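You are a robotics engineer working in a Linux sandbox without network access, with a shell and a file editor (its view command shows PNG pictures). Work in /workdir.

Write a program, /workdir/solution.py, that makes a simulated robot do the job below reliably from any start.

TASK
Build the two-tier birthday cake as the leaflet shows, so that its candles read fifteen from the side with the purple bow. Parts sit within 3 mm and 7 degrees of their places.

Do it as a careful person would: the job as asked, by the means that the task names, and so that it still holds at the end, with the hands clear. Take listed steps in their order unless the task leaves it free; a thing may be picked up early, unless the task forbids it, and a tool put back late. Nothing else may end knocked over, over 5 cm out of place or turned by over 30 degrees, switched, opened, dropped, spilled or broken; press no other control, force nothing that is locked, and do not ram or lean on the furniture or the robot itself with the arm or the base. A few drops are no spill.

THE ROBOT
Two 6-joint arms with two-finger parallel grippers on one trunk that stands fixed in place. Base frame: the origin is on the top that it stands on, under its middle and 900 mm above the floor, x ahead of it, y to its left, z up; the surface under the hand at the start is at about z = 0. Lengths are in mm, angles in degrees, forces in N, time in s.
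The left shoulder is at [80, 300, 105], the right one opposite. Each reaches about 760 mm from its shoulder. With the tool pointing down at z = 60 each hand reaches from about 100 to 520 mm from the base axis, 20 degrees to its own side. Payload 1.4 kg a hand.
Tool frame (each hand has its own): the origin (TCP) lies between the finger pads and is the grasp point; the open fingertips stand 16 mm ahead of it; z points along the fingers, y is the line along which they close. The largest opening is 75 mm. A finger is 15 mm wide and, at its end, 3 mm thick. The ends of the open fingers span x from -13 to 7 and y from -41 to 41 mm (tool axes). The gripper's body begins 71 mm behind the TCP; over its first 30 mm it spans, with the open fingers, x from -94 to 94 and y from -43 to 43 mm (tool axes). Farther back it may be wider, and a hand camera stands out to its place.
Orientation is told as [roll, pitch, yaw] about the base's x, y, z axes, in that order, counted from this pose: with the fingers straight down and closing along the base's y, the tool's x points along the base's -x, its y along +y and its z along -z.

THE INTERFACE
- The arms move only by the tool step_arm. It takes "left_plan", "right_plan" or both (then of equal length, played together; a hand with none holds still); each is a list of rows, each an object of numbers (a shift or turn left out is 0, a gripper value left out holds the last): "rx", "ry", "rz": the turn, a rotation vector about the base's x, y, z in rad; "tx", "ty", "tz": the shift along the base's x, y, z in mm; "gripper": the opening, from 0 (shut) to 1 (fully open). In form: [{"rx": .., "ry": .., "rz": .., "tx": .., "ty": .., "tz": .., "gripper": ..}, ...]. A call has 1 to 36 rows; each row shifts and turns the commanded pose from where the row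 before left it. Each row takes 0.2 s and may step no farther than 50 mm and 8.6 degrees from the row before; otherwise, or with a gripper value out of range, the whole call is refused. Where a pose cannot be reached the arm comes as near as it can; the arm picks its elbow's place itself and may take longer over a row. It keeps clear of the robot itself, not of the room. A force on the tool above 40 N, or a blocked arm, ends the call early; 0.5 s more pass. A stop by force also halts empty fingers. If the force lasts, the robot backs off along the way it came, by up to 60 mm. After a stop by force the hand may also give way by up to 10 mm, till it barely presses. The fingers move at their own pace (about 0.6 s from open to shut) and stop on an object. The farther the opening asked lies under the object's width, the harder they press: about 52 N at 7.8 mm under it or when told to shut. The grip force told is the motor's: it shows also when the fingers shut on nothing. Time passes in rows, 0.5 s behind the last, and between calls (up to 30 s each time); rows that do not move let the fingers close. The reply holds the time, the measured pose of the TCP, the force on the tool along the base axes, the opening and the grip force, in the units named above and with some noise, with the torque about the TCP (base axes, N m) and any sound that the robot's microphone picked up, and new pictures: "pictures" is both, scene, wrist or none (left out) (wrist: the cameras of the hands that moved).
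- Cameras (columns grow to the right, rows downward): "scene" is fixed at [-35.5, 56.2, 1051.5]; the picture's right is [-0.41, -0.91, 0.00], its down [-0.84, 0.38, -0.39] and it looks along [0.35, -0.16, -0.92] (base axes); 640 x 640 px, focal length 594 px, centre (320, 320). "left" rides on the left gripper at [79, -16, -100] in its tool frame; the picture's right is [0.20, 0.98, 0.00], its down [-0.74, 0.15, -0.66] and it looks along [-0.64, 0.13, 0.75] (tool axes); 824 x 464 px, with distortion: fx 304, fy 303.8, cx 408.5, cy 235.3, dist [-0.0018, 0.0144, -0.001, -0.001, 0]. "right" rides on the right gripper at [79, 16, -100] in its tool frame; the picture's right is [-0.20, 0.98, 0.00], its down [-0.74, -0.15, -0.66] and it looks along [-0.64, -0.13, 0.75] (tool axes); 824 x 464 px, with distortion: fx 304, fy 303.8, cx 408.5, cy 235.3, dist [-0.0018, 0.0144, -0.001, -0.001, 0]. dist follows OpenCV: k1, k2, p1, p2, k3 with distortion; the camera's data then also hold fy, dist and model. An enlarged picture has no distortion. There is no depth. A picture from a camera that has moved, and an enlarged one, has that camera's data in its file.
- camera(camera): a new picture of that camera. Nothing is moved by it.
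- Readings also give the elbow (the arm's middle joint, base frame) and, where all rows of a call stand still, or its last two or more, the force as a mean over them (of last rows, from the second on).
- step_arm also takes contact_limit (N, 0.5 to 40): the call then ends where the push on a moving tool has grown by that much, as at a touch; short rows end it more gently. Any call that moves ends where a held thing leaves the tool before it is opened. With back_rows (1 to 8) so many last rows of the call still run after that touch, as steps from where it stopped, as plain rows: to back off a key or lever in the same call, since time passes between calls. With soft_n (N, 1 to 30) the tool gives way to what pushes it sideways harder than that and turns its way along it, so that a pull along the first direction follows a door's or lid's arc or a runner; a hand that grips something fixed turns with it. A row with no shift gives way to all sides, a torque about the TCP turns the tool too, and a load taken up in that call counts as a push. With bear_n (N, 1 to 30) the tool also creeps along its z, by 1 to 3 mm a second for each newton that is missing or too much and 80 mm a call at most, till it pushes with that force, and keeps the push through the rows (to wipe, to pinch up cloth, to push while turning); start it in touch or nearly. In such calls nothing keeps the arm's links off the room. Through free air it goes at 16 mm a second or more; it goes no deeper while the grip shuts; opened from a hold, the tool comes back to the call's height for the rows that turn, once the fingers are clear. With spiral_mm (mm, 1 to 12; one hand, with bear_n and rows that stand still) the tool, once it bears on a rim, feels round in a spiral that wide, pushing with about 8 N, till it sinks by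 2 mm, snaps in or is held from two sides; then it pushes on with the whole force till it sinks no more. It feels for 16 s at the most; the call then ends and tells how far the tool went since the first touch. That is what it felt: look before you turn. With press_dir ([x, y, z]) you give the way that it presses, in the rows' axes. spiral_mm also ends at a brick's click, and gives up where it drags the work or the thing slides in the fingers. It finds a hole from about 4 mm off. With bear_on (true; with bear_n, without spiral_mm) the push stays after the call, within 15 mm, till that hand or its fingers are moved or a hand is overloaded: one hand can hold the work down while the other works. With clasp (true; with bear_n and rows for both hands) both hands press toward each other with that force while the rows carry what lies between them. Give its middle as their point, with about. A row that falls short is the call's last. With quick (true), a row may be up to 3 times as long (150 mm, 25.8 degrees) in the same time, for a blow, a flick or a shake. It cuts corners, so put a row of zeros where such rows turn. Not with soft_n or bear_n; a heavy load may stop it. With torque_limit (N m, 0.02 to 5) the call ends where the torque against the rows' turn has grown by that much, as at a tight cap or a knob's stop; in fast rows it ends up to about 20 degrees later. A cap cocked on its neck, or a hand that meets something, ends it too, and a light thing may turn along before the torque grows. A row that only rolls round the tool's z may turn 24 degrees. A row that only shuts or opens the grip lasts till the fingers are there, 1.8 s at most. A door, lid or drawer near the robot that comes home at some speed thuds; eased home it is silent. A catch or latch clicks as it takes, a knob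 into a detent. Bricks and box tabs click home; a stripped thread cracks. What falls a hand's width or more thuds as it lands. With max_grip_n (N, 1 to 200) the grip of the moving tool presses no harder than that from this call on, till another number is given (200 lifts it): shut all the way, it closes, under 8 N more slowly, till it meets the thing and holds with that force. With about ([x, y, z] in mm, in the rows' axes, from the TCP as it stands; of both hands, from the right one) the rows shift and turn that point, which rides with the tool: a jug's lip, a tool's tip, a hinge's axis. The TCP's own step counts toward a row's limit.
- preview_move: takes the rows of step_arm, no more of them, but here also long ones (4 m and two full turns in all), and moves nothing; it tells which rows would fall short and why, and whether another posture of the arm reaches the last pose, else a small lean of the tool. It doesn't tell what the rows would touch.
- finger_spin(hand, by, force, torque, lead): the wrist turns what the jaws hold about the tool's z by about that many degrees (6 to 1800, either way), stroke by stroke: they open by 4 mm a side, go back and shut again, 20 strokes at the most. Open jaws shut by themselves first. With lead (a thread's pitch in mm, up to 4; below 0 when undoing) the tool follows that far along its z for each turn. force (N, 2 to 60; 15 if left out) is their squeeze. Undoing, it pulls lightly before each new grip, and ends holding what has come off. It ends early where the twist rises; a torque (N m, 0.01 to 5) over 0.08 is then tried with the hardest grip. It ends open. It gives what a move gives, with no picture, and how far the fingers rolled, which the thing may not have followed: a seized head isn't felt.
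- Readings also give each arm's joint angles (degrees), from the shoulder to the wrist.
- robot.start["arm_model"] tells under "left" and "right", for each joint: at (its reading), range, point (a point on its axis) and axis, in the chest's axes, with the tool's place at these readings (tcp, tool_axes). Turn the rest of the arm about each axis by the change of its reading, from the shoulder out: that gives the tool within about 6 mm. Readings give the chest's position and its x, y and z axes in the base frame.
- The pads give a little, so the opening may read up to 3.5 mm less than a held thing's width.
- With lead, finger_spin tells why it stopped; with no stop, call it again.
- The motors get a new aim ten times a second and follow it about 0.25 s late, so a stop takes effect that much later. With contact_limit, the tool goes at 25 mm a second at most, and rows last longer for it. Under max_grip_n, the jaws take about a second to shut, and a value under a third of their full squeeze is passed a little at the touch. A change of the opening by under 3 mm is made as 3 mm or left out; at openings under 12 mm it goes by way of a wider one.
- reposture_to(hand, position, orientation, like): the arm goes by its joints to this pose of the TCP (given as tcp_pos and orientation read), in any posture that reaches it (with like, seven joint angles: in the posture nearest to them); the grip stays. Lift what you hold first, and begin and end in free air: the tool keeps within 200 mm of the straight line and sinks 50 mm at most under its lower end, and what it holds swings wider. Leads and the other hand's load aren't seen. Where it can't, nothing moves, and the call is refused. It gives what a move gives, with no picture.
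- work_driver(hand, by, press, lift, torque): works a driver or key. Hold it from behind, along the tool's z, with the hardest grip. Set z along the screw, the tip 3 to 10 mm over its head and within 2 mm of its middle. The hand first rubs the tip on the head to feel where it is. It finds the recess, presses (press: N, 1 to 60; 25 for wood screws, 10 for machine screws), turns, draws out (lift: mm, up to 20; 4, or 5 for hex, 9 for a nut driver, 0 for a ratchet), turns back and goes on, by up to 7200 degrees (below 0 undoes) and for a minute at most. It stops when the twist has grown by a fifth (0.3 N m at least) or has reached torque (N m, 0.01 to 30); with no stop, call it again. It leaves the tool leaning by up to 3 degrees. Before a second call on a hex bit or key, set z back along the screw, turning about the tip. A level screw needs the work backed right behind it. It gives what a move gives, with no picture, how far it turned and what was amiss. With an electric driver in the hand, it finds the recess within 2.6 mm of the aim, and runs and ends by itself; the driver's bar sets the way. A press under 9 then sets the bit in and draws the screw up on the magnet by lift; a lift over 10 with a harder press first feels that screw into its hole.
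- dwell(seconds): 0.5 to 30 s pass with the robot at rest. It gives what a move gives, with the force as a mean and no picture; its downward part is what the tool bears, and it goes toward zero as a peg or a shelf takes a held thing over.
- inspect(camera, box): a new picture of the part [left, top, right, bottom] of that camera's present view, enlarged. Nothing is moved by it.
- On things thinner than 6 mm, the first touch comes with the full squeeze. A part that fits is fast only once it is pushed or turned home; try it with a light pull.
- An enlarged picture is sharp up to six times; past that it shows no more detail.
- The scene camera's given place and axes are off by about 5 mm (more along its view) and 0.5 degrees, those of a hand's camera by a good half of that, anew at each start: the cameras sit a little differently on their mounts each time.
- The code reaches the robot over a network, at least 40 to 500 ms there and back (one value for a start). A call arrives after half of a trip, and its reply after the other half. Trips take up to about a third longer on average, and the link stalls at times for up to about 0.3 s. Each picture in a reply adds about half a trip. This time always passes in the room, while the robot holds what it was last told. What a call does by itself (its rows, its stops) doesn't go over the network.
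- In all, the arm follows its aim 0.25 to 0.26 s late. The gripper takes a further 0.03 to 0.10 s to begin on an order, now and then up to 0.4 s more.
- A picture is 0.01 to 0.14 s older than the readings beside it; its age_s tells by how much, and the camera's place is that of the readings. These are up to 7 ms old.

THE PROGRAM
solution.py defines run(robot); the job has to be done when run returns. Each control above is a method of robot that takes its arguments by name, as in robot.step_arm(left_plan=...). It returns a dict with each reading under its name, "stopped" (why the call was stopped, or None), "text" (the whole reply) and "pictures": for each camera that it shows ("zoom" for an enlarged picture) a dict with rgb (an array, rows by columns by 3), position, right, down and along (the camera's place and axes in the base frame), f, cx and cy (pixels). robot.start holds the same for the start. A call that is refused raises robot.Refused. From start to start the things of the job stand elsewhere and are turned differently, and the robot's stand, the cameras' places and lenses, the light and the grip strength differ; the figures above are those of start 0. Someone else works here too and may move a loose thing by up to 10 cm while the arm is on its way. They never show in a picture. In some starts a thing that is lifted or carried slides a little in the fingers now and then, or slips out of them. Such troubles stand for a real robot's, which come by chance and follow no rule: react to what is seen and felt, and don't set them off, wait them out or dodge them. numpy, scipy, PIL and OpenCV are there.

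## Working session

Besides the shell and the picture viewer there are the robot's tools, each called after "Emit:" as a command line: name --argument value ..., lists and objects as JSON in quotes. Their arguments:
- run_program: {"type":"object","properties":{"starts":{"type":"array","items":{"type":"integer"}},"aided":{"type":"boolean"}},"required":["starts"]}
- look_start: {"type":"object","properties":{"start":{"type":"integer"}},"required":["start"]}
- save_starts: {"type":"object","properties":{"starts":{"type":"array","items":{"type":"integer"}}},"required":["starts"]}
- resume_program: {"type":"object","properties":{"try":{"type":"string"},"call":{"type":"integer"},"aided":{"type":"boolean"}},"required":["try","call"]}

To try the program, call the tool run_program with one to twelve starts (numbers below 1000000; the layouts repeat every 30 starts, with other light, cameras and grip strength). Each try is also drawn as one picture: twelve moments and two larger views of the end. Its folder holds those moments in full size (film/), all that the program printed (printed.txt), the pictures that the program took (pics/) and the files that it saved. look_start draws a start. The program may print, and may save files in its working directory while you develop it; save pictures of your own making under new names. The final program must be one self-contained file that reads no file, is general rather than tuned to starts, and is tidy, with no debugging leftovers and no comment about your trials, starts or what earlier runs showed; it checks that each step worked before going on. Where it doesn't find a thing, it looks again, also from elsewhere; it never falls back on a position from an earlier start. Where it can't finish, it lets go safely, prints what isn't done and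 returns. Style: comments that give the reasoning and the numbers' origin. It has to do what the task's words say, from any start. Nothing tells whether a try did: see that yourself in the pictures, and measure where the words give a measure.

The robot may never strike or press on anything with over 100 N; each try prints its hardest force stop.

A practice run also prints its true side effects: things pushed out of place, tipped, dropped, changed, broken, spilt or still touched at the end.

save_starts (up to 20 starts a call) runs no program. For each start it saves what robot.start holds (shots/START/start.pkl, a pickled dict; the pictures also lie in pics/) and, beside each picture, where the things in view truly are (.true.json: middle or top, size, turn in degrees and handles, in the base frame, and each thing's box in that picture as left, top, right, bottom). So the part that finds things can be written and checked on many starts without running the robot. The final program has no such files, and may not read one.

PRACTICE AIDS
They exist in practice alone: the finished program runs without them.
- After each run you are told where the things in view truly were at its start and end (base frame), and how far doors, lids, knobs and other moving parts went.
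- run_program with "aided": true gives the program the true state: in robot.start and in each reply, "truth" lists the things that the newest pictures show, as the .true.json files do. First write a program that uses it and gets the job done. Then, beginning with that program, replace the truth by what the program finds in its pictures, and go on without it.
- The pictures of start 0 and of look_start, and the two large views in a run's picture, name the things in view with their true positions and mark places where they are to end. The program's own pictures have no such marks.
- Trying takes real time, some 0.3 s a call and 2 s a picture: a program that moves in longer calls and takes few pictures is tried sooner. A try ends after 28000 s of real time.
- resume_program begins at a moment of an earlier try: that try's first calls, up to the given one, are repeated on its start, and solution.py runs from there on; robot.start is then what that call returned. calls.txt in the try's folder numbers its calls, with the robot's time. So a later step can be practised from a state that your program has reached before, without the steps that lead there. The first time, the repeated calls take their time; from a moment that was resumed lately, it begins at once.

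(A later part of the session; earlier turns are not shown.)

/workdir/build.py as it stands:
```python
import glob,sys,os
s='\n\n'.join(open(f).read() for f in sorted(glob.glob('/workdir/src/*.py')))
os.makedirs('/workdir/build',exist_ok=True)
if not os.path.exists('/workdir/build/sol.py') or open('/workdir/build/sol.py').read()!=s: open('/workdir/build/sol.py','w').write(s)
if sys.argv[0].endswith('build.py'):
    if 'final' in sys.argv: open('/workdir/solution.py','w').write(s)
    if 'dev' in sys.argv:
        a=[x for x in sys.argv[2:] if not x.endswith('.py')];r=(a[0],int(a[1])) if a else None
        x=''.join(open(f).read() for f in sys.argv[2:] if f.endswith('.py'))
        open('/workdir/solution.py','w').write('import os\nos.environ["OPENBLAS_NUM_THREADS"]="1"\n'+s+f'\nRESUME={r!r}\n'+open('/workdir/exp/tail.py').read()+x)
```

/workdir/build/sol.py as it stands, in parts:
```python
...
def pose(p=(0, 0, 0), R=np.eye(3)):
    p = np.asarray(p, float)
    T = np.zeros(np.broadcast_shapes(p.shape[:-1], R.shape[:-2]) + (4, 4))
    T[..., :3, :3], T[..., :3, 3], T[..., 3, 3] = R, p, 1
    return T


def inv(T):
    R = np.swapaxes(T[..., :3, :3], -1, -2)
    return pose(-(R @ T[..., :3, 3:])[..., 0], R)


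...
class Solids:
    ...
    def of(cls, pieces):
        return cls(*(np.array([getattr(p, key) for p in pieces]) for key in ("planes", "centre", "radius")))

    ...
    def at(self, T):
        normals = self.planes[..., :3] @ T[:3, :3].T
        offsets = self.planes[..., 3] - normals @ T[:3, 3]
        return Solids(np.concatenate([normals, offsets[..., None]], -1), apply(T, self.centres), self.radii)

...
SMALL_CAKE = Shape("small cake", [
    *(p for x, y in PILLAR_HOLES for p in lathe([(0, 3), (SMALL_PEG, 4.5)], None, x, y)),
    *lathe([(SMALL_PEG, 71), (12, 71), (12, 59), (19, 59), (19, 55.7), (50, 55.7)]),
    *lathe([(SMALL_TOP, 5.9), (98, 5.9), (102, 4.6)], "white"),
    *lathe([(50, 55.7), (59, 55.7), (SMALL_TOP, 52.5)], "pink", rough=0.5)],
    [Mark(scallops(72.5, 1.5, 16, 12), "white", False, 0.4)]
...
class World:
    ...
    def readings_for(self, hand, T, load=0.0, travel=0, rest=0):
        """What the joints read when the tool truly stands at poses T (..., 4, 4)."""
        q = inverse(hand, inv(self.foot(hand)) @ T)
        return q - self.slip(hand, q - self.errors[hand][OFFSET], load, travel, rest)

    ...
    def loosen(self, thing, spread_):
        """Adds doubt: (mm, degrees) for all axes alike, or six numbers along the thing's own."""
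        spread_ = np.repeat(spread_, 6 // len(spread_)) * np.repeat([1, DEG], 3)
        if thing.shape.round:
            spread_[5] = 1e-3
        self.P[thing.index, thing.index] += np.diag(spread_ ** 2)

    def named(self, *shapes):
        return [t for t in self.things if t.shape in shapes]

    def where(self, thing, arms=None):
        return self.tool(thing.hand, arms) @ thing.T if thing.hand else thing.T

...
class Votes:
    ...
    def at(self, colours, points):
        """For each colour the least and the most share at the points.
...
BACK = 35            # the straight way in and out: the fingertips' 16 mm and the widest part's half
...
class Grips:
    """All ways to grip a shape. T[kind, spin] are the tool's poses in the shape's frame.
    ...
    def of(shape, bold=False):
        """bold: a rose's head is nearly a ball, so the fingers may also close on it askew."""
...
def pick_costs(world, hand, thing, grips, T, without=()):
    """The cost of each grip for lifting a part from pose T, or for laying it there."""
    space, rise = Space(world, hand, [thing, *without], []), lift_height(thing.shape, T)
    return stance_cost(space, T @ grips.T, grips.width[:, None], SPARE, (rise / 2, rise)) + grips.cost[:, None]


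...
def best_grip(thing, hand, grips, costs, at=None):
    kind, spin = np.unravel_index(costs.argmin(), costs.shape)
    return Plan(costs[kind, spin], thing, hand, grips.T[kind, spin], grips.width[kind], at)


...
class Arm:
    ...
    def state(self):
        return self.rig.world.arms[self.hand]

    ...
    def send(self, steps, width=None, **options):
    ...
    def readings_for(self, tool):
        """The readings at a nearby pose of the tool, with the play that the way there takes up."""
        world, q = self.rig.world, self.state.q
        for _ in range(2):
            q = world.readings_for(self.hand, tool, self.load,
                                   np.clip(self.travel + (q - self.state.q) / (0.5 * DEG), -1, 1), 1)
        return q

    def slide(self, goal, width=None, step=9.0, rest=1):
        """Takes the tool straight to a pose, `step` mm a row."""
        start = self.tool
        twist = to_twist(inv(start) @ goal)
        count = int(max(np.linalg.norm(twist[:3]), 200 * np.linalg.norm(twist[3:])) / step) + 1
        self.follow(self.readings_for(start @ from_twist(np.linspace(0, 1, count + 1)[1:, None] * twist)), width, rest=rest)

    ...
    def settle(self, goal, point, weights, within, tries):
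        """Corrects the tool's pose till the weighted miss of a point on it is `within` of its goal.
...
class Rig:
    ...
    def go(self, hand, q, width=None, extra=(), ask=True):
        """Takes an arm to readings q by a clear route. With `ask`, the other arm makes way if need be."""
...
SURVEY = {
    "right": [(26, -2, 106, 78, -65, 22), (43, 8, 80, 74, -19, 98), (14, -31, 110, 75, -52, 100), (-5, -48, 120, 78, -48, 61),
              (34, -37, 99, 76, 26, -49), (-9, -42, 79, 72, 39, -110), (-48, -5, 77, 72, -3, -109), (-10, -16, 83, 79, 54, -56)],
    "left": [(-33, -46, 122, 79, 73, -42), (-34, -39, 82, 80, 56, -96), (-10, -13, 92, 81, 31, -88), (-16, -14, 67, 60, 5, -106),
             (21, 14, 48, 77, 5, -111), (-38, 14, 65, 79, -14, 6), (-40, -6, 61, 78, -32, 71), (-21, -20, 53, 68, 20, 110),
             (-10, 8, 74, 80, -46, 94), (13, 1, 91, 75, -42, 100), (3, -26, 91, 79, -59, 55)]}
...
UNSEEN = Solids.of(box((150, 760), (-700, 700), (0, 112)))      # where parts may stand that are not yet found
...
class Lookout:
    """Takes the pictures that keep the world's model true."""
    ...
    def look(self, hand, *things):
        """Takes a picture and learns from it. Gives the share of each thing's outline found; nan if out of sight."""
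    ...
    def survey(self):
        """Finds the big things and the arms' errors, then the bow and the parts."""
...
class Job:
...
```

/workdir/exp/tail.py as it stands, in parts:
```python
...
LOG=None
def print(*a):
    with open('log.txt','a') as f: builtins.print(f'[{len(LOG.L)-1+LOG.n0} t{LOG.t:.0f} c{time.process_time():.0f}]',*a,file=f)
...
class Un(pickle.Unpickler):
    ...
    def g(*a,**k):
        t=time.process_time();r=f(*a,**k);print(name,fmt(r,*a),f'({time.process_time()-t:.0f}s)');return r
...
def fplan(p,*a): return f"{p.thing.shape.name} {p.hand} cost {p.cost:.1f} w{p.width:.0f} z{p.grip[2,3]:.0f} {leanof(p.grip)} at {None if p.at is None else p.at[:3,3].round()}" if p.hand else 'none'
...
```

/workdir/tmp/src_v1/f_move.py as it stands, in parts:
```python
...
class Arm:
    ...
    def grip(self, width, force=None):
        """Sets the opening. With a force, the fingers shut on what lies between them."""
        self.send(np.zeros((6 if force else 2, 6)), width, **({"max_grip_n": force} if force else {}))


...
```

```bash
cd /workdir; cat > exp/x5.py <<'EOF'

SURVEY.pop('left')
def _run(robot):
    s=int(os.getcwd().split('start')[-1]);rng=np.random.default_rng(s)
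    Lookout.find_bow=Lookout.cover=Lookout.find_missing=lambda *a:None
    job=Job(robot);job.eyes.survey();w=job.world;rig=job.rig;sm=w.named(SMALL_CAKE)[0];g=Grips.of(SMALL_CAKE);h='right';arm=job.arms[h]
    lean=np.degrees(np.arccos(-g.T[:,0,2,2]))
    p=best_grip(sm,h,g,pick_costs(w,h,sm,g,sm.T)+np.where(np.abs(lean-30)<1,0,50)[:,None]+20*(((sm.T@g.T)[...,0,2])<0.3));print(fplan(p))
    def tool(b,y=0): return sm.T@p.grip@pose((0,y,-b))
    rig.go(h,w.readings_for(h,tool(BACK)),26,[UNSEEN.at(pose((0,0,-30)))])
    def watch(n):
        f=[(arm.state.width,arm.squeeze)]
        for _ in range(n): arm.send(np.zeros((1,6)));f.append((arm.state.width,arm.squeeze))
        return f
    W=np.diag([1,1,.7,25,25,25]);dent=0
    for k in range(20):
        try:
            if k%5==0:
                arm.slide(tool(BACK/2),26);w.loosen(sm,(2,2,.3,.2,.2,2));job.eyes.look(h,sm)
            y=rng.uniform(-1,1);arm.slide(tool(0,y));arm.settle(tool(0,y),np.zeros(3),W,1.5,2)
            off=(inv(tool(0))@arm.tool)[1,3]
            w0=15.3+rng.uniform(-.6,.7);most=(4,6,6,7)[(k+s)%4]
            arm.send(np.zeros((2,6)),w0-dent,max_grip_n=200);w0=arm.state.width
            arm.send(np.zeros((2,6)),8.7-dent,max_grip_n=most);f=watch(3)
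            if f[-1][1]<10:
                arm.send(np.zeros((1,6)),max_grip_n=9.5);f+=['|']+watch(3)
            bad=any(x!='|' and x[1]>12 for x in f[1:])
            print('SHUT',k,f'dent {dent:.1f} off {off:.1f} w0',w0,'max',most,f,'BAD'*bad)
            if bad:
                LOG.dwell(seconds=3);x=watch(1)[-1];dent=max(dent,min(12.5-(x[0]+min(x[1],8)/2.4),2.5));print('after',x)
        except Setback as e: print('lost',k,w0,most);dent=max(dent,1.5)
        with contextlib.suppress(Setback): arm.send(np.zeros((3,6)),24,max_grip_n=200)
        if dent>=2.5: break
    arm.slide(tool(BACK))
EOF
python3 build.py dev exp/x5.py
```

```text
(no output)
```

Emit:
run_program --starts '[96,97,98,99,100,101,102,103,104,105,106,107]' --aided true

```text
start 96: the program ran to its end; ended at 305 s after 262 calls; force stops 0; side effects: cake top tier broken; picture: runs/019_start96/film.png
truly, at the start (base frame, mm): large pink cake middle [276.0, -161.0, 40.0], turned -97.0 degrees; white cake pillar middle [394.0, 110.0, 57.0], turned -23.0 degrees; white cake pillar middle [441.0, 200.0, 57.0], turned 151.0 degrees; white cake pillar middle [396.0, 167.0, 57.0], turned -106.0 degrees; white cake pillar middle [296.0, 162.0, 57.0], turned -159.0 degrees; red rose pick middle [614.0, 60.0, 11.0], turned -56.0 degrees; red rose pick middle [336.0, -36.0, 11.0], turned -20.0 degrees; yellow rose pick middle [547.0, 269.0, 21.0], turned 164.0 degrees; yellow rose pick middle [307.0, 24.0, 17.0], turned -38.0 degrees; small pink cake middle [338.0, -425.0, 73.0], turned -90.0 degrees; purple one candle middle [193.0, -361.0, 44.0], turned -90.0 degrees; gold crown topper middle [181.0, -572.0, 45.0], turned 11.0 degrees; water bottle cap middle [382.0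, 312.0, 7.0], turned -90.0 degrees; leaflet middle [548.0, -220.0, 133.0], turned -90.0 degrees; dark trimmings board middle [418.0, 155.0, 22.0], turned -90.0 degrees; dark tier board middle [293.0, -445.0, 15.0], turned -90.0 degrees
truly, at the end (base frame, mm): large pink cake middle [276.0, -161.0, 40.0], turned -97.0 degrees; white cake pillar middle [394.0, 110.0, 57.0], turned -23.0 degrees; white cake pillar middle [441.0, 200.0, 57.0], turned 151.0 degrees; white cake pillar middle [396.0, 167.0, 57.0], turned -106.0 degrees; white cake pillar middle [296.0, 162.0, 57.0], turned -159.0 degrees; red rose pick middle [614.0, 60.0, 11.0], turned -56.0 degrees; red rose pick middle [336.0, -36.0, 11.0], turned -20.0 degrees; yellow rose pick middle [547.0, 269.0, 21.0], turned 164.0 degrees; yellow rose pick middle [307.0, 24.0, 17.0], turned -38.0 degrees; small pink cake middle [338.0, -425.0, 73.0], turned -91.0 degrees; purple one candle middle [193.0, -361.0, 44.0], turned -90.0 degrees; purple five candle middle [193.0, -436.0, 44.0], turned -90.0 degrees; gold crown topper middle [181.0, -572.0, 45.0], turned 11.0 degrees; dark tier board middle [293.0, -445.0, 15.0], turned -90.0 degrees; leaflet middle [548.0, -220.0, 133.0], turned -90.0 degrees; purple mug middle [634.0, -590.0, 46.0], turned 1.0 degrees
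[260 t302 c7] SHUT 19 dent 1.5 off 0.0 w0 14.0 max 7 [(7.9, 0.0), (7.9, 0.1), (7.9, 0.2), (7.9, 0.1) | setbacks 1

start 97: the program ran to its end; ended at 276 s after 169 calls; force stops 0; side effects: cake top tier broken; picture: runs/019_start97/film.png
truly, at the start (base frame, mm): large pink cake middle [274.0, -170.0, 40.0], turned 88.0 degrees; white cake pillar middle [425.0, 123.0, 57.0], turned 72.0 degrees; white cake pillar middle [552.0, 114.0, 57.0], turned -10.0 degrees; white cake pillar middle [267.0, 186.0, 47.0], turned -145.0 degrees; white cake pillar middle [546.0, 27.0, 57.0], turned -54.0 degrees; red rose pick middle [615.0, 109.0, 15.0], turned -141.0 degrees; red rose pick middle [437.0, 182.0, 34.0], turned -163.0 degrees; yellow rose pick middle [253.0, 70.0, 11.0], turned -3.0 degrees; yellow rose pick middle [420.0, 4.0, 22.0], turned 13.0 degrees; small pink cake middle [312.0, -430.0, 73.0], turned -88.0 degrees; purple five candle middle [167.0, -445.0, 44.0], turned -88.0 degrees; gold crown topper middle [231.0, -571.0, 45.0], turned -40.0 degrees; water bottle cap middle [382.0, 312.0, 7.0], turned -90.0 degrees; leaflet middle [526.0, -237.0, 133.0], turned -90.0 degrees; dark trimmings board middle [418.0, 155.0, 22.0], turned -90.0 degrees; dark tier board middle [267.0, -451.0, 15.0], turned -88.0 degrees
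truly, at the end (base frame, mm): large pink cake middle [274.0, -170.0, 40.0], turned 88.0 degrees; white cake pillar middle [425.0, 123.0, 57.0], turned 72.0 degrees; white cake pillar middle [552.0, 114.0, 57.0], turned -10.0 degrees; white cake pillar middle [267.0, 186.0, 47.0], turned -145.0 degrees; white cake pillar middle [546.0, 27.0, 57.0], turned -54.0 degrees; red rose pick middle [615.0, 109.0, 15.0], turned -141.0 degrees; red rose pick middle [437.0, 182.0, 34.0], turned -163.0 degrees; yellow rose pick middle [253.0, 70.0, 11.0], turned -3.0 degrees; yellow rose pick middle [420.0, 4.0, 22.0], turned 13.0 degrees; small pink cake middle [314.0, -430.0, 73.0], turned -90.0 degrees; purple one candle middle [165.0, -370.0, 44.0], turned -88.0 degrees; purple five candle middle [167.0, -445.0, 44.0], turned -88.0 degrees; gold crown topper middle [231.0, -571.0, 45.0], turned -40.0 degrees; dark tier board middle [267.0, -451.0, 15.0], turned -88.0 degrees; leaflet middle [526.0, -237.0, 133.0], turned -90.0 degrees; water bottle cap middle [382.0, 312.0, 7.0], turned -90.0 degrees
[167 t272 c6] lost 19 14.2 4 | setbacks 15

start 98: the program ran to its end; ended at 318 s after 258 calls; force stops 0; side effects: cake top tier broken; picture: runs/019_start98/film.png
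truly, at the start (base frame, mm): large pink cake middle [240.0, 28.0, 40.0], turned -93.0 degrees; white cake pillar middle [521.0, 455.0, 57.0], turned 125.0 degrees; white cake pillar middle [393.0, 392.0, 57.0], turned 83.0 degrees; white cake pillar middle [541.0, 327.0, 57.0], turned -66.0 degrees; white cake pillar middle [449.0, 222.0, 57.0], turned -178.0 degrees; red rose pick middle [523.0, 180.0, 11.0], turned -164.0 degrees; yellow rose pick middle [277.0, 366.0, 17.0], turned -128.0 degrees; yellow rose pick middle [308.0, 452.0, 25.0], turned 8.0 degrees; small pink cake middle [338.0, -225.0, 73.0], turned -90.0 degrees; purple one candle middle [193.0, -161.0, 44.0], turned -90.0 degrees; purple five candle middle [193.0, -235.0, 44.0], turned -90.0 degrees; gold crown topper middle [245.0, -369.0, 45.0], turned 30.0 degrees; dark trimmings board middle [421.0, 340.0, 22.0], turned -90.0 degrees; dark tier board middle [293.0, -245.0, 15.0], turned -90.0 degrees; water bottle cap middle [382.0, 512.0, 7.0], turned -90.0 degrees; leaflet middle [549.0, -50.0, 133.0], turned -91.0 degrees
truly, at the end (base frame, mm): large pink cake middle [240.0, 28.0, 40.0], turned -93.0 degrees; white cake pillar middle [521.0, 455.0, 57.0], turned 125.0 degrees; white cake pillar middle [393.0, 392.0, 57.0], turned 83.0 degrees; white cake pillar middle [541.0, 327.0, 57.0], turned -66.0 degrees; white cake pillar middle [449.0, 222.0, 57.0], turned -178.0 degrees; red rose pick middle [523.0, 180.0, 11.0], turned -164.0 degrees; red rose pick middle [301.0, 168.0, 22.0], turned 142.0 degrees; yellow rose pick middle [277.0, 366.0, 17.0], turned -128.0 degrees; yellow rose pick middle [308.0, 452.0, 25.0], turned 8.0 degrees; small pink cake middle [339.0, -227.0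, 73.0], turned -92.0 degrees; purple one candle middle [193.0, -161.0, 44.0], turned -90.0 degrees; purple five candle middle [193.0, -236.0, 44.0], turned -90.0 degrees; gold crown topper middle [245.0, -369.0, 45.0], turned 30.0 degrees; dark tier board middle [293.0, -245.0, 15.0], turned -90.0 degrees; leaflet middle [549.0, -50.0, 133.0], turned -91.0 degrees; water bottle cap middle [382.0, 512.0, 7.0], turned -90.0 degrees
[256 t314 c6] SHUT 19 dent 1.5 off 0.6 w0 14.3 max 6 [(7.8, 0.0), (7.8, 0.0), (7.8, 0.2), (7.8, 0.2) | setbacks 1

start 99: the program ran to its end; ended at 240 s after 174 calls; force stops 0; side effects: cake top tier broken; picture: runs/019_start99/film.png
truly, at the start (base frame, mm): large pink cake middle [276.0, 32.0, 40.0], turned -87.0 degrees; white cake pillar middle [519.0, 498.0, 12.0], turned 1.0 degrees; white cake pillar middle [329.0, 321.0, 57.0], turned 160.0 degrees; white cake pillar middle [325.0, 198.0, 57.0], turned -78.0 degrees; white cake pillar middle [403.0, 272.0, 57.0], turned 147.0 degrees; red rose pick middle [300.0, 460.0, 22.0], turned -106.0 degrees; red rose pick middle [516.0, 380.0, 35.0], turned 37.0 degrees; yellow rose pick middle [255.0, 254.0, 22.0], turned 64.0 degrees; yellow rose pick middle [406.0, 393.0, 21.0], turned 57.0 degrees; small pink cake middle [317.0, -295.0, 73.0], turned -87.0 degrees; purple one candle middle [168.0, -235.0, 44.0], turned -87.0 degrees; purple five candle middle [171.0, -310.0, 44.0], turned -87.0 degrees; gold crown topper middle [189.0, -154.0, 14.0], turned -179.0 degrees; dark trimmings board middle [418.0, 305.0, 22.0], turned -90.0 degrees; dark tier board middle [272.0, -315.0, 15.0], turned -87.0 degrees; water bottle cap middle [382.0, 462.0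, 7.0], turned -90.0 degrees
truly, at the end (base frame, mm): large pink cake middle [276.0, 32.0, 40.0], turned -87.0 degrees; white cake pillar middle [519.0, 498.0, 12.0], turned 1.0 degrees; white cake pillar middle [329.0, 321.0, 57.0], turned 160.0 degrees; white cake pillar middle [325.0, 198.0, 57.0], turned -78.0 degrees; white cake pillar middle [403.0, 272.0, 57.0], turned 147.0 degrees; red rose pick middle [300.0, 460.0, 22.0], turned -106.0 degrees; red rose pick middle [516.0, 380.0, 35.0], turned 37.0 degrees; yellow rose pick middle [255.0, 254.0, 22.0], turned 64.0 degrees; yellow rose pick middle [406.0, 393.0, 21.0], turned 57.0 degrees; small pink cake middle [317.0, -295.0, 73.0], turned -89.0 degrees; purple one candle middle [168.0, -235.0, 44.0], turned -87.0 degrees; purple five candle middle [171.0, -310.0, 44.0], turned -87.0 degrees; gold crown topper middle [194.0, -154.0, 14.0], turned -179.0 degrees; dark tier board middle [272.0, -315.0, 15.0], turned -87.0 degrees; leaflet middle [543.0, -57.0, 133.0], turned -90.0 degrees; purple mug middle [646.0, -407.0, 46.0], turned -28.0 degrees
[172 t237 c6] lost 19 14.9 6 | setbacks 14

start 100: the program ran to its end; ended at 289 s after 199 calls; force stops 0; side effects: cake top tier broken; picture: runs/019_start100/film.png
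truly, at the start (base frame, mm): large pink cake middle [283.0, -143.0, 40.0], turned -91.0 degrees; white cake pillar middle [322.0, 282.0, 57.0], turned -163.0 degrees; white cake pillar middle [426.0, 272.0, 21.0], turned 6.0 degrees; white cake pillar middle [284.0, 265.0, 20.0], turned -46.0 degrees; white cake pillar middle [388.0, 78.0, 57.0], turned -44.0 degrees; red rose pick middle [571.0, 302.0, 11.0], turned 61.0 degrees; red rose pick middle [317.0, 210.0, 34.0], turned 175.0 degrees; yellow rose pick middle [439.0, 315.0, 15.0], turned -160.0 degrees; small pink cake middle [335.0, -439.0, 73.0], turned -90.0 degrees; purple one candle middle [190.0, -373.0, 44.0], turned -90.0 degrees; purple five candle middle [190.0, -448.0, 44.0], turned -90.0 degrees; gold crown topper middle [163.0, -526.0, 45.0], turned -157.0 degrees; water bottle cap middle [381.0, 315.0, 7.0], turned -87.0 degrees; leaflet middle [548.0, -220.0, 133.0], turned -90.0 degrees; dark trimmings board middle [418.0, 155.0, 22.0], turned -90.0 degrees; dark tier board middle [290.0, -458.0, 15.0], turned -90.0 degrees
truly, at the end (base frame, mm): large pink cake middle [283.0, -143.0, 40.0], turned -91.0 degrees; white cake pillar middle [322.0, 282.0, 57.0], turned -163.0 degrees; white cake pillar middle [426.0, 272.0, 21.0], turned 6.0 degrees; white cake pillar middle [284.0, 265.0, 20.0], turned -46.0 degrees; white cake pillar middle [388.0, 78.0, 57.0], turned -44.0 degrees; red rose pick middle [571.0, 302.0, 11.0], turned 61.0 degrees; red rose pick middle [317.0, 210.0, 34.0], turned 175.0 degrees; yellow rose pick middle [661.0, 126.0, 22.0], turned -72.0 degrees; small pink cake middle [336.0, -439.0, 73.0], turned -93.0 degrees; purple one candle middle [190.0,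 -373.0, 44.0], turned -90.0 degrees; purple five candle middle [190.0, -448.0, 44.0], turned -90.0 degrees; gold crown topper middle [163.0, -526.0, 45.0], turned -157.0 degrees; dark tier board middle [289.0, -458.0, 15.0], turned -90.0 degrees; leaflet middle [548.0, -220.0, 133.0], turned -90.0 degrees; purple mug middle [641.0, -575.0, 46.0], turned -36.0 degrees
[197 t285 c5] SHUT 19 dent 1.5 off 0.1 w0 13.7 max 7 [(7.8, 0.7), (7.8, 0.2), (7.8, 0.6), (7.8, 0.5) | setbacks 9

start 101: the program ran to its end; ended at 357 s after 258 calls; force stops 0; side effects: cake top tier broken; picture: runs/019_start101/film.png
truly, at the start (base frame, mm): large pink cake middle [303.0, -101.0, 40.0], turned -89.0 degrees; white cake pillar middle [556.0, 328.0, 47.0], turned 131.0 degrees; white cake pillar middle [525.0, 74.0, 57.0], turned 17.0 degrees; white cake pillar middle [302.0, 39.0, 42.0], turned -12.0 degrees; white cake pillar middle [376.0, 148.0, 57.0], turned -16.0 degrees; red rose pick middle [308.0, 289.0, 34.0], turned 151.0 degrees; red rose pick middle [430.0, 138.0, 35.0], turned 178.0 degrees; yellow rose pick middle [498.0, 246.0, 21.0], turned 28.0 degrees; yellow rose pick middle [603.0, 179.0, 11.0], turned -178.0 degrees; small pink cake middle [332.0, -368.0, 73.0], turned -91.0 degrees; purple one candle middle [188.0, -302.0, 44.0], turned -91.0 degrees; gold crown topper middle [149.0, -486.0, 45.0], turned 4.0 degrees; water bottle cap middle [382.0, 362.0, 7.0], turned -90.0 degrees; dark trimmings board middle [407.0, 202.0, 22.0], turned -91.0 degrees; dark tier board middle [286.0, -388.0, 15.0], turned -91.0 degrees; leaflet middle [548.0, -172.0, 133.0], turned -89.0 degrees
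truly, at the end (base frame, mm): large pink cake middle [303.0, -101.0, 40.0], turned -89.0 degrees; white cake pillar middle [556.0, 328.0, 47.0], turned 131.0 degrees; white cake pillar middle [525.0, 74.0, 57.0], turned 17.0 degrees; white cake pillar middle [302.0, 39.0, 42.0], turned -12.0 degrees; white cake pillar middle [376.0, 148.0, 57.0], turned -16.0 degrees; red rose pick middle [308.0, 289.0, 34.0], turned 151.0 degrees; red rose pick middle [430.0, 138.0, 35.0], turned 178.0 degrees; yellow rose pick middle [498.0, 246.0, 21.0], turned 28.0 degrees; yellow rose pick middle [603.0, 179.0, 11.0], turned -178.0 degrees; small pink cake middle [333.0, -368.0, 73.0], turned -92.0 degrees; purple one candle middle [188.0, -302.0, 44.0], turned -91.0 degrees; purple five candle middle [187.0, -377.0, 44.0], turned -91.0 degrees; gold crown topper middle [149.0, -486.0, 45.0], turned 4.0 degrees; dark tier board middle [286.0, -388.0, 15.0], turned -91.0 degrees; leaflet middle [548.0, -172.0, 133.0], turned -89.0 degrees; purple mug middle [602.0, -502.0, 46.0], turned 16.0 degrees
[256 t353 c6] SHUT 19 dent 1.5 off 1.0 w0 13.9 max 4 [(7.0, 4.3), (6.6, 3.9), (6.6, 3.3), (6.6, 3.3) | setbacks 1

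start 102: the program ran to its end; ended at 362 s after 251 calls; force stops 0; side effects: cake top tier broken; picture: runs/019_start102/film.png
truly, at the start (base frame, mm): large pink cake middle [274.0, -68.0, 40.0], turned -88.0 degrees; white cake pillar middle [569.0, 334.0, 47.0], turned 116.0 degrees; white cake pillar middle [339.0, 393.0, 47.0], turned -161.0 degrees; white cake pillar middle [296.0, 162.0, 27.0], turned 94.0 degrees; white cake pillar middle [384.0, 183.0, 57.0], turned 28.0 degrees; red rose pick middle [420.0, 239.0, 21.0], turned 84.0 degrees; red rose pick middle [149.0, 227.0, 11.0], turned -73.0 degrees; yellow rose pick middle [656.0, 152.0, 11.0], turned 60.0 degrees; yellow rose pick middle [314.0, 190.0, 25.0], turned 87.0 degrees; small pink cake middle [338.0, -325.0, 73.0], turned -90.0 degrees; purple one candle middle [193.0, -261.0, 44.0], turned -90.0 degrees; purple five candle middle [193.0, -335.0, 44.0], turned -90.0 degrees; gold crown topper middle [118.0, -464.0, 14.0], turned -97.0 degrees; dark trimmings board middle [418.0, 255.0, 22.0], turned -90.0 degrees; water bottle cap middle [382.0, 412.0, 7.0], turned -90.0 degrees; dark tier board middle [293.0, -345.0, 15.0], turned -90.0 degrees
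truly, at the end (base frame, mm): large pink cake middle [274.0, -68.0, 40.0], turned -88.0 degrees; white cake pillar middle [569.0, 334.0, 47.0], turned 116.0 degrees; white cake pillar middle [339.0, 393.0, 47.0], turned -161.0 degrees; white cake pillar middle [296.0, 162.0, 27.0], turned 94.0 degrees; white cake pillar middle [384.0, 183.0, 57.0], turned 28.0 degrees; red rose pick middle [420.0, 239.0, 21.0], turned 84.0 degrees; red rose pick middle [149.0, 227.0, 11.0], turned -73.0 degrees; yellow rose pick middle [656.0, 152.0, 11.0], turned 60.0 degrees; yellow rose pick middle [314.0, 190.0, 25.0], turned 87.0 degrees; small pink cake middle [341.0, -323.0, 73.0], turned -90.0 degrees; purple one candle middle [193.0, -261.0, 44.0], turned -90.0 degrees; purple five candle middle [193.0, -336.0, 44.0], turned -90.0 degrees; gold crown topper middle [118.0, -464.0, 14.0], turned -97.0 degrees; dark tier board middle [293.0, -345.0, 15.0], turned -90.0 degrees; leaflet middle [551.0, -138.0, 133.0], turned -89.0 degrees; water bottle cap middle [382.0, 412.0, 7.0], turned -90.0 degrees
[249 t358 c6] SHUT 19 dent 1.5 off -1.4 w0 13.6 max 6 [(7.3, 28.4), (7.7, 6.2), (7.7, 5.0), (7.3, 4. | setbacks 1

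start 103: the program ran to its end; ended at 344 s after 232 calls; force stops 0; side effects: cake top tier broken; picture: runs/019_start103/film.png
truly, at the start (base frame, mm): large pink cake middle [303.0, -39.0, 40.0], turned -95.0 degrees; white cake pillar middle [419.0, 352.0, 57.0], turned 78.0 degrees; white cake pillar middle [438.0, 70.0, 12.0], turned 0.0 degrees; white cake pillar middle [535.0, 303.0, 57.0], turned 27.0 degrees; white cake pillar middle [514.0, 150.0, 57.0], turned -30.0 degrees; red rose pick middle [436.0, 261.0, 21.0], turned -176.0 degrees; red rose pick middle [301.0, 316.0, 21.0], turned -59.0 degrees; yellow rose pick middle [310.0, 191.0, 32.0], turned 60.0 degrees; yellow rose pick middle [389.0, 36.0, 17.0], turned 157.0 degrees; small pink cake middle [335.0, -349.0, 73.0], turned -88.0 degrees; purple one candle middle [187.0, -291.0, 44.0], turned -88.0 degrees; purple five candle middle [190.0, -366.0, 44.0], turned -88.0 degrees; gold crown topper middle [165.0, -434.0, 45.0], turned 106.0 degrees; dark trimmings board middle [418.0, 255.0, 22.0], turned -90.0 degrees; water bottle cap middle [382.0, 412.0, 7.0], turned -90.0 degrees; dark tier board middle [290.0, -371.0, 15.0], turned -88.0 degrees
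truly, at the end (base frame, mm): large pink cake middle [303.0, -39.0, 40.0], turned -95.0 degrees; white cake pillar middle [419.0, 352.0, 57.0], turned 78.0 degrees; white cake pillar middle [438.0, 70.0, 12.0], turned 0.0 degrees; white cake pillar middle [535.0, 303.0, 57.0], turned 27.0 degrees; white cake pillar middle [514.0, 150.0, 57.0], turned -30.0 degrees; red rose pick middle [436.0, 261.0, 21.0], turned -176.0 degrees; red rose pick middle [301.0, 316.0, 21.0], turned -59.0 degrees; yellow rose pick middle [310.0, 191.0, 32.0], turned 60.0 degrees; yellow rose pick middle [389.0, 36.0, 17.0], turned 157.0 degrees; small pink cake middle [335.0, -349.0, 73.0], turned -91.0 degrees; purple five candle middle [190.0, -366.0, 44.0], turned -88.0 degrees; gold crown topper middle [165.0, -434.0, 45.0], turned 106.0 degrees; dark tier board middle [290.0, -371.0, 15.0], turned -88.0 degrees; leaflet middle [548.0, -120.0, 133.0], turned -90.0 degrees; purple mug middle [601.0, -463.0, 46.0], turned 8.0 degrees; water bottle cap middle [382.0, 412.0, 7.0], turned -90.0 degrees
[230 t340 c6] SHUT 19 dent 1.5 off -1.3 w0 14.5 max 6 [(7.8, 0.0), (7.8, 0.0), (7.8, 0.1), (7.8, 0.0 | setbacks 5

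start 104: the program ran to its end; ended at 280 s after 191 calls; force stops 0; side effects: cake top tier broken; picture: runs/019_start104/film.png
truly, at the start (base frame, mm): large pink cake middle [300.0, -61.0, 40.0], turned -93.0 degrees; white cake pillar middle [291.0, 124.0, 57.0], turned 169.0 degrees; white cake pillar middle [286.0, 207.0, 57.0], turned 107.0 degrees; white cake pillar middle [414.0, 363.0, 57.0], turned -92.0 degrees; white cake pillar middle [408.0, 153.0, 57.0], turned -106.0 degrees; red rose pick middle [543.0, 362.0, 25.0], turned 41.0 degrees; yellow rose pick middle [400.0, 255.0, 25.0], turned -167.0 degrees; yellow rose pick middle [280.0, 262.0, 32.0], turned -32.0 degrees; small pink cake middle [311.0, -348.0, 73.0], turned -92.0 degrees; purple one candle middle [168.0, -279.0, 44.0], turned -92.0 degrees; gold crown topper middle [222.0, -467.0, 45.0], turned -147.0 degrees; dark trimmings board middle [419.0, 249.0, 22.0], turned -88.0 degrees; water bottle cap middle [382.0, 412.0, 7.0], turned -90.0 degrees; dark tier board middle [265.0, -366.0, 15.0], turned -92.0 degrees; leaflet middle [553.0, -138.0, 133.0], turned -89.0 degrees; purple mug middle [594.0, -481.0, 46.0], turned -2.0 degrees
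truly, at the end (base frame, mm): large pink cake middle [300.0, -61.0, 40.0], turned -93.0 degrees; white cake pillar middle [291.0, 124.0, 57.0], turned 169.0 degrees; white cake pillar middle [286.0, 207.0, 57.0], turned 107.0 degrees; white cake pillar middle [414.0, 363.0, 57.0], turned -92.0 degrees; white cake pillar middle [408.0, 153.0, 57.0], turned -106.0 degrees; red rose pick middle [543.0, 362.0, 25.0], turned 41.0 degrees; yellow rose pick middle [400.0, 255.0, 25.0], turned -167.0 degrees; yellow rose pick middle [280.0, 262.0, 32.0], turned -32.0 degrees; small pink cake middle [310.0, -349.0, 73.0], turned -94.0 degrees; purple one candle middle [168.0, -279.0, 44.0], turned -92.0 degrees; purple five candle middle [165.0, -354.0, 44.0], turned -92.0 degrees; gold crown topper middle [222.0, -467.0, 45.0], turned -147.0 degrees; dark tier board middle [265.0, -366.0, 15.0], turned -92.0 degrees; leaflet middle [553.0, -138.0, 133.0], turned -89.0 degrees; purple mug middle [594.0, -481.0, 46.0], turned -2.0 degrees; water bottle cap middle [382.0, 412.0, 7.0], turned -90.0 degrees
[189 t277 c6] lost 19 13.5 7 | setbacks 12

start 105: the program ran to its end; ended at 255 s after 169 calls; force stops 0; side effects: cake top tier broken; picture: runs/019_start105/film.png
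truly, at the start (base frame, mm): large pink cake middle [273.0, -147.0, 40.0], turned 175.0 degrees; white cake pillar middle [440.0, 277.0, 57.0], turned -9.0 degrees; white cake pillar middle [443.0, 193.0, 57.0], turned -110.0 degrees; white cake pillar middle [398.0, 200.0, 57.0], turned -25.0 degrees; white cake pillar middle [284.0, 82.0, 57.0], turned 12.0 degrees; red rose pick middle [597.0, 180.0, 11.0], turned 57.0 degrees; yellow rose pick middle [276.0, 164.0, 17.0], turned -120.0 degrees; yellow rose pick middle [644.0, 94.0, 11.0], turned -126.0 degrees; small pink cake middle [330.0, -415.0, 73.0], turned -91.0 degrees; purple one candle middle [186.0, -348.0, 44.0], turned -91.0 degrees; purple five candle middle [185.0, -423.0, 44.0], turned -91.0 degrees; gold crown topper middle [273.0, -551.0, 45.0], turned 150.0 degrees; water bottle cap middle [382.0, 312.0, 7.0], turned -90.0 degrees; leaflet middle [548.0, -220.0, 133.0], turned -90.0 degrees; dark trimmings board middle [418.0, 155.0, 22.0], turned -90.0 degrees; dark tier board middle [285.0, -434.0, 15.0], turned -91.0 degrees
truly, at the end (base frame, mm): large pink cake middle [273.0, -147.0, 40.0], turned 175.0 degrees; white cake pillar middle [440.0, 277.0, 57.0], turned -9.0 degrees; white cake pillar middle [443.0, 193.0, 57.0], turned -110.0 degrees; white cake pillar middle [398.0, 200.0, 57.0], turned -25.0 degrees; white cake pillar middle [284.0, 82.0, 57.0], turned 12.0 degrees; red rose pick middle [597.0, 180.0, 11.0], turned 57.0 degrees; red rose pick middle [647.0, 146.0, 11.0], turned 166.0 degrees; yellow rose pick middle [276.0, 164.0, 17.0], turned -120.0 degrees; yellow rose pick middle [644.0, 94.0, 11.0], turned -126.0 degrees; small pink cake middle [330.0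, -415.0, 73.0], turned -93.0 degrees; purple one candle middle [186.0, -348.0, 44.0], turned -91.0 degrees; purple five candle middle [185.0, -423.0, 44.0], turned -91.0 degrees; gold crown topper middle [273.0, -551.0, 45.0], turned 150.0 degrees; dark tier board middle [285.0, -434.0, 15.0], turned -91.0 degrees; leaflet middle [548.0, -220.0, 133.0], turned -90.0 degrees; purple mug middle [620.0, -544.0, 46.0], turned 1.0 degrees
[167 t252 c7] lost 19 13.2 4 | setbacks 15

start 106: the program ran to its end; ended at 229 s after 155 calls; force stops 0; side effects: cake top tier broken; picture: runs/019_start106/film.png
truly, at the start (base frame, mm): large pink cake middle [252.0, -66.0, 40.0], turned -91.0 degrees; white cake pillar middle [309.0, 227.0, 57.0], turned 27.0 degrees; white cake pillar middle [276.0, 440.0, 12.0], turned -160.0 degrees; white cake pillar middle [549.0, 250.0, 57.0], turned 171.0 degrees; red rose pick middle [626.0, 372.0, 11.0], turned 112.0 degrees; yellow rose pick middle [441.0, 385.0, 25.0], turned -44.0 degrees; yellow rose pick middle [399.0, 284.0, 34.0], turned -132.0 degrees; small pink cake middle [335.0, -330.0, 73.0], turned -88.0 degrees; purple one candle middle [187.0, -272.0, 44.0], turned -88.0 degrees; purple five candle middle [190.0, -347.0, 44.0], turned -88.0 degrees; gold crown topper middle [176.0, -483.0, 45.0], turned 173.0 degrees; dark trimmings board middle [426.0, 239.0, 22.0], turned -90.0 degrees; water bottle cap middle [382.0, 412.0, 7.0], turned -90.0 degrees; dark tier board middle [290.0, -352.0, 15.0], turned -88.0 degrees; leaflet middle [548.0, -120.0, 133.0], turned -90.0 degrees; water bottle middle [678.0, 304.0, 106.0], turned -98.0 degrees
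truly, at the end (base frame, mm): large pink cake middle [252.0, -66.0, 40.0], turned -91.0 degrees; white cake pillar middle [309.0, 227.0, 57.0], turned 27.0 degrees; white cake pillar middle [551.0, 193.0, 57.0], turned -117.0 degrees; white cake pillar middle [276.0, 440.0, 12.0], turned -160.0 degrees; white cake pillar middle [549.0, 250.0, 57.0], turned 171.0 degrees; red rose pick middle [284.0, 173.0, 17.0], turned 27.0 degrees; red rose pick middle [626.0, 372.0, 11.0], turned 112.0 degrees; yellow rose pick middle [441.0, 385.0, 25.0], turned -44.0 degrees; yellow rose pick middle [399.0, 284.0, 34.0], turned -132.0 degrees; small pink cake middle [335.0, -331.0, 73.0], turned -89.0 degrees; purple one candle middle [187.0, -272.0, 44.0], turned -88.0 degrees; purple five candle middle [190.0, -347.0, 44.0], turned -88.0 degrees; gold crown topper middle [176.0, -483.0, 45.0], turned 173.0 degrees; dark tier board middle [290.0, -352.0, 15.0], turned -88.0 degrees; leaflet middle [548.0, -120.0, 133.0], turned -90.0 degrees; purple mug middle [588.0, -535.0, 46.0], turned 14.0 degrees
[153 t226 c6] SHUT 19 dent 1.5 off 1.1 w0 13.2 max 6 [(8.6, 0.1), (8.6, 0.1), (8.6, 0.0), (8.6, 0.0) | setbacks 17

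start 107: the program ran to its end; ended at 280 s after 187 calls; force stops 0; side effects: cake top tier broken; picture: runs/019_start107/film.png
truly, at the start (base frame, mm): large pink cake middle [213.0, -51.0, 40.0], turned -178.0 degrees; white cake pillar middle [541.0, 144.0, 57.0], turned -11.0 degrees; white cake pillar middle [414.0, 288.0, 57.0], turned -179.0 degrees; white cake pillar middle [291.0, 336.0, 57.0], turned -76.0 degrees; white cake pillar middle [538.0, 286.0, 57.0], turned -5.0 degrees; red rose pick middle [451.0, -4.0, 11.0], turned 40.0 degrees; red rose pick middle [576.0, 379.0, 22.0], turned 21.0 degrees; yellow rose pick middle [429.0, 67.0, 22.0], turned 128.0 degrees; yellow rose pick middle [272.0, 175.0, 17.0], turned 116.0 degrees; small pink cake middle [333.0, -347.0, 73.0], turned -91.0 degrees; purple one candle middle [189.0, -279.0, 44.0], turned -91.0 degrees; purple five candle middle [187.0, -354.0, 44.0], turned -91.0 degrees; gold crown topper middle [169.0, -475.0, 45.0], turned 92.0 degrees; dark trimmings board middle [418.0, 255.0, 22.0], turned -90.0 degrees; water bottle cap middle [382.0, 412.0, 7.0], turned -90.0 degrees; dark tier board middle [287.0, -366.0, 15.0], turned -91.0 degrees
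truly, at the end (base frame, mm): large pink cake middle [213.0, -51.0, 40.0], turned -178.0 degrees; white cake pillar middle [541.0, 144.0, 57.0], turned -11.0 degrees; white cake pillar middle [414.0, 288.0, 57.0], turned -179.0 degrees; white cake pillar middle [291.0, 336.0, 57.0], turned -76.0 degrees; white cake pillar middle [538.0, 286.0, 57.0], turned -5.0 degrees; red rose pick middle [576.0, 379.0, 22.0], turned 21.0 degrees; yellow rose pick middle [272.0, 175.0, 17.0], turned 116.0 degrees; small pink cake middle [331.0, -348.0, 73.0], turned -93.0 degrees; purple one candle middle [189.0, -279.0, 44.0], turned -91.0 degrees; purple five candle middle [188.0, -354.0, 44.0], turned -91.0 degrees; gold crown topper middle [169.0, -475.0, 45.0], turned 92.0 degrees; dark tier board middle [287.0, -366.0, 15.0], turned -91.0 degrees; leaflet middle [555.0, -114.0, 133.0], turned -91.0 degrees; water bottle cap middle [382.0, 412.0, 7.0], turned -90.0 degrees; purple mug middle [669.0, -509.0, 46.0], turned -29.0 degrees; dark trimmings board middle [418.0, 255.0, 22.0], turned -90.0 degrees
[185 t276 c5] lost 19 13.8 6 | setbacks 11
```

```bash
cd /workdir; for s in $(seq 96 107); do echo "== $s"; grep -h "SHUT\|lost\|after" runs/019_start$s/log.txt | sed 's/^\[[^]]*\] //; s/dent 0.0 //; s/, /,/g' | awk '{print} /BAD|lost/{exit}' | cut -c1-170; done
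```

```text
== 96
SHUT 0 off 0.4 w0 15.5 max 4 [(10.1,3.7),(10.1,3.3),(10.1,3.5),(10.4,4.6),'|',(9.7,7.7),(9.7,6.2),(9.7,7.2),(9.7,7.1)] 
SHUT 1 off -0.3 w0 15.5 max 6 [(10.1,3.2),(10.1,3.3),(10.1,3.3),(10.1,3.2),'|',(9.7,8.5),(9.7,7.8),(9.7,7.4),(9.7,7.5)] 
SHUT 2 off 1.1 w0 15.5 max 6 [(10.1,2.7),(10.1,3.6),(10.1,3.1),(10.1,3.5),'|',(10.1,9.2),(9.7,7.7),(9.4,7.2),(9.4,7.1)] 
SHUT 3 off -1.2 w0 15.5 max 7 [(10.8,17.2),(10.1,4.9),(10.1,4.9),(10.1,4.5),'|',(10.1,5.6),(10.1,5.2),(10.1,5.0),(10.1,5.5)] 
SHUT 4 off -0.3 w0 15.1 max 4 [(11.5,3.2),(11.5,2.1),(9.4,3.7),(9.7,4.4),'|',(9.7,4.7),(9.7,5.0),(9.7,4.8),(9.7,5.3)] 
SHUT 5 off 1.5 w0 14.8 max 6 [(11.5,4.3),(10.1,25.9),(9.7,4.1),(10.1,5.2),'|',(10.1,4.7),(10.1,5.3),(10.1,5.0),(10.1,4.8)] BAD
== 97
SHUT 0 off 0.7 w0 15.2 max 6 [(10.1,4.2),(10.1,4.1),(10.1,4.0),(10.3,4.5),'|',(9.7,8.1),(9.7,7.5),(9.5,7.1),(9.5,7.2)] 
SHUT 1 off 0.6 w0 16.5 max 6 [(10.3,4.6),(10.1,4.3),(10.1,3.8),(10.1,3.9),'|',(9.7,8.1),(9.3,7.9),(9.3,8.0),(9.3,7.7)] 
SHUT 2 off -0.7 w0 15.4 max 7 [(9.3,2.1),(9.5,5.7),(9.5,5.9),(9.5,6.0),'|',(9.5,6.5),(9.5,5.3),(9.5,6.2),(9.5,5.7)] 
lost 3 14.4 4
== 98
SHUT 0 off 0.9 w0 16.1 max 6 [(10.5,4.3),(10.8,3.6),(10.8,4.2),(10.8,4.7),'|',(9.9,6.1),(9.9,5.7),(9.9,5.9),(9.9,5.6)] 
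SHUT 1 off -0.7 w0 14.9 max 7 [(11.5,3.9),(9.9,18.1),(9.6,3.4),(9.6,4.1),'|',(9.9,4.5),(9.9,4.4),(9.9,4.2),(9.9,5.2)] BAD
== 99
SHUT 0 off -0.5 w0 15.8 max 7 [(10.1,2.4),(10.1,2.4),(10.1,3.5),(10.1,2.9),'|',(9.6,8.6),(9.6,8.2),(9.6,7.5),(9.6,6.7)] 
SHUT 1 off 0.1 w0 16.6 max 4 [(11.3,5.0),(11.0,2.5),(10.8,2.7),(11.0,2.5),'|',(10.1,6.6),(10.1,5.1),(9.6,8.6),(9.4,8.2)] 
lost 2 15.4 6
== 100
SHUT 0 off 1.8 w0 15.9 max 4 [(10.1,3.7),(10.3,4.1),(10.4,4.6),(10.4,5.0),'|',(10.4,5.1),(10.4,5.2),(10.5,4.8),(10.5,4.9)] 
SHUT 1 off 0.3 w0 14.6 max 6 [(10.5,18.7),(10.0,4.0),(10.0,4.1),(10.0,3.9),'|',(9.6,9.6),(9.4,8.2),(9.4,8.8),(9.4,7.4)] 
lost 2 15.3 6
== 101
SHUT 0 off 1.5 w0 15.5 max 6 [(10.5,2.2),(10.5,2.7),(10.5,2.7),(10.5,3.2),'|',(10.0,9.0),(9.9,7.2),(9.7,6.9),(9.7,7.0)] 
SHUT 1 off 0.9 w0 15.6 max 6 [(10.2,2.4),(10.4,3.0),(10.4,3.5),(10.4,2.7),'|',(9.9,9.8),(9.5,7.5),(9.5,7.0),(9.5,6.7)] 
SHUT 2 off -1.0 w0 15.5 max 7 [(9.5,5.2),(9.7,5.3),(9.7,5.6),(9.9,5.9),'|',(9.9,5.5),(9.9,5.5),(9.9,5.8),(9.9,5.6)] 
lost 3 14.8 4
== 102
SHUT 0 off -0.8 w0 15.0 max 6 [(10.5,16.2),(10.1,4.8),(10.1,4.8),(10.1,4.5),'|',(9.4,7.3),(9.4,6.5),(9.4,7.1),(9.4,6.9)] 
SHUT 1 off 1.0 w0 15.4 max 7 [(10.1,3.7),(10.1,3.2),(10.1,3.1),(10.1,3.1),'|',(9.8,9.0),(9.4,7.6),(9.4,6.4),(9.4,7.2)] 
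SHUT 2 off 1.1 w0 15.4 max 4 [(10.8,16.5),(9.4,3.4),(9.8,4.5),(9.8,4.2),'|',(9.8,4.7),(9.8,4.6),(9.8,4.0),(9.8,4.3)] 
SHUT 3 off 0.8 w0 15.7 max 6 [(10.5,15.3),(10.1,3.6),(10.1,3.3),(10.1,3.2),'|',(9.4,8.3),(9.4,6.9),(9.4,6.9),(9.4,7.0)] 
SHUT 4 off 0.8 w0 15.4 max 6 [(9.4,2.6),(9.8,3.9),(9.8,4.0),(9.8,3.5),'|',(9.4,8.9),(9.4,7.5),(9.4,7.1),(9.4,7.1)] 
SHUT 5 off -1.4 w0 15.4 max 7 [(9.8,3.7),(9.8,4.4),(9.8,4.4),(10.1,4.5),'|',(9.4,7.9),(9.4,6.7),(9.4,7.0),(9.4,6.9)] 
SHUT 6 off 1.0 w0 15.4 max 4 [(9.8,2.9),(9.8,3.9),(9.8,4.0),(9.8,3.8),'|',(9.4,9.0),(9.4,7.3),(9.4,7.6),(9.4,7.2)] 
SHUT 7 off 0.8 w0 16.4 max 6 [(10.5,2.7),(10.5,2.2),(10.5,3.0),(10.5,3.5),'|',(9.8,6.0),(9.8,5.6),(9.8,5.6),(9.4,5.1)] 
SHUT 8 off 1.6 w0 14.7 max 6 [(10.1,18.3),(9.4,4.0),(9.4,4.4),(9.4,4.6),'|',(9.4,5.1),(9.4,4.9),(9.4,5.0),(9.4,5.2)] 
SHUT 9 off -0.2 w0 15.7 max 7 [(10.5,15.1),(10.1,3.8),(10.1,3.8),(10.1,3.4),'|',(9.4,7.8),(9.4,6.8),(9.4,6.7),(9.4,6.7)] 
SHUT 10 off 0.0 w0 15.4 max 4 [(10.1,5.2),(9.8,3.7),(9.8,4.4),(9.8,4.9),'|',(9.4,7.3),(9.4,6.7),(9.4,6.6),(9.4,7.2)] 
SHUT 11 off 1.0 w0 15.4 max 6 [(9.4,38.5),(9.4,3.7),(9.8,3.9),(9.8,4.6),'|',(9.8,4.5),(9.8,4.5),(9.8,4.6),(9.8,3.9)] 
SHUT 12 off -0.1 w0 15.7 max 6 [(10.1,2.5),(10.1,2.8),(10.1,3.1),(10.1,2.8),'|',(9.4,7.5),(9.4,6.8),(9.4,6.7),(9.4,6.4)] 
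SHUT 13 off -1.7 w0 15.4 max 7 [(9.4,38.2),(9.4,4.1),(9.8,4.6),(9.8,4.2),'|',(9.8,4.7),(9.8,4.2),(9.8,4.7),(9.8,4.0)] 
SHUT 14 off -0.3 w0 15.7 max 4 [(10.1,2.7),(10.1,2.8),(10.1,2.7),(10.1,2.9),'|',(9.4,7.4),(9.4,6.8),(9.4,6.2),(9.4,6.5)] 
SHUT 15 off -1.0 w0 16.4 max 6 [(10.5,3.6),(10.8,4.5),(10.8,4.1),(10.5,3.8),'|',(9.8,6.0),(9.8,5.8),(9.8,4.8),(9.8,5.3)] 
SHUT 16 off 1.1 w0 14.7 max 6 [(9.8,16.5),(9.4,4.1),(9.4,4.5),(9.4,4.8),'|',(9.4,4.6),(9.4,5.0),(9.4,5.0),(9.4,5.0)] 
SHUT 17 off -1.6 w0 14.7 max 7 [(10.1,16.9),(9.4,2.8),(9.4,3.8),(9.8,4.4),'|',(9.8,3.9),(9.8,4.2),(9.8,4.0),(9.8,4.1)] 
lost 18 14.7 4
== 103
SHUT 0 off 0.0 w0 15.2 max 7 [(10.1,4.3),(10.1,3.5),(10.1,3.0),(10.1,3.7),'|',(9.7,9.1),(9.4,7.7),(9.4,8.0),(9.4,7.4)] 
SHUT 1 off -0.6 w0 15.4 max 4 [(10.6,45.9),(10.3,4.5),(10.1,3.9),(10.1,3.6),'|',(9.7,8.6),(9.4,8.0),(9.4,7.9),(9.4,7.4)] 
lost 2 14.5 6
== 104
SHUT 0 off 0.3 w0 15.6 max 4 [(10.5,4.3),(10.8,5.8),(10.8,5.3),(10.5,4.5),'|',(9.9,6.3),(9.9,5.7),(9.6,5.6),(9.6,5.9)] 
SHUT 1 off 0.3 w0 14.7 max 6 [(11.4,4.1),(10.2,17.3),(9.9,4.0),(9.9,4.6),'|',(9.6,9.2),(9.6,8.3),(9.6,7.8),(9.6,7.8)] BAD
== 105
SHUT 0 off 0.1 w0 16.4 max 6 [(10.8,2.4),(10.8,2.7),(10.8,2.0),(10.8,1.9),'|',(10.4,8.7),(10.0,6.9),(9.6,5.9),(9.6,6.1)] 
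SHUT 1 off -1.7 w0 16.0 max 6 [(10.0,3.3),(10.0,3.4),(10.0,3.4),(10.0,3.4),'|',(9.6,9.2),(9.6,7.3),(9.6,7.5),(9.6,6.9)] 
SHUT 2 off -0.5 w0 15.2 max 7 [(10.4,19.3),(10.0,3.1),(10.0,4.2),(10.0,4.1),'|',(9.6,9.8),(9.6,8.0),(9.6,8.2),(9.6,7.8)] 
lost 3 15.2 4
== 106
lost 0 14.5 6
== 107
SHUT 0 off -0.7 w0 15.0 max 7 [(10.4,6.9),(10.1,6.1),(9.9,5.1),(9.9,5.3),'|',(9.9,4.5),(9.9,4.2),(9.9,4.3),(9.9,4.9)] 
SHUT 1 off 0.2 w0 15.8 max 4 [(10.4,3.3),(10.4,2.6),(10.4,2.9),(10.4,3.7),'|',(9.9,7.8),(9.8,6.7),(9.8,6.8),(9.8,6.6)] 
SHUT 2 off -1.0 w0 14.7 max 6 [(9.9,35.5),(9.9,3.7),(9.9,3.8),(10.1,4.0),'|',(9.8,7.8),(9.4,7.2),(9.4,7.0),(9.4,6.9)] 
SHUT 3 off 0.1 w0 16.3 max 6 [(10.4,4.5),(10.2,4.3),(10.1,3.3),(10.1,4.3),'|',(9.6,8.2),(9.4,7.4),(9.4,7.1),(9.4,7.3)] 
SHUT 4 off -1.0 w0 15.4 max 7 [(9.8,3.3),(9.8,3.2),(9.9,3.8),(9.9,3.6),'|',(9.9,4.0),(9.9,3.8),(9.9,3.7),(9.9,3.6)] 
SHUT 5 off 0.1 w0 14.9 max 4 [(11.4,2.3),(11.5,3.2),(11.5,2.9),(11.5,2.9),'|',(10.6,17.8),(9.4,7.3),(9.4,7.2),(9.4,6.5)] BAD
```

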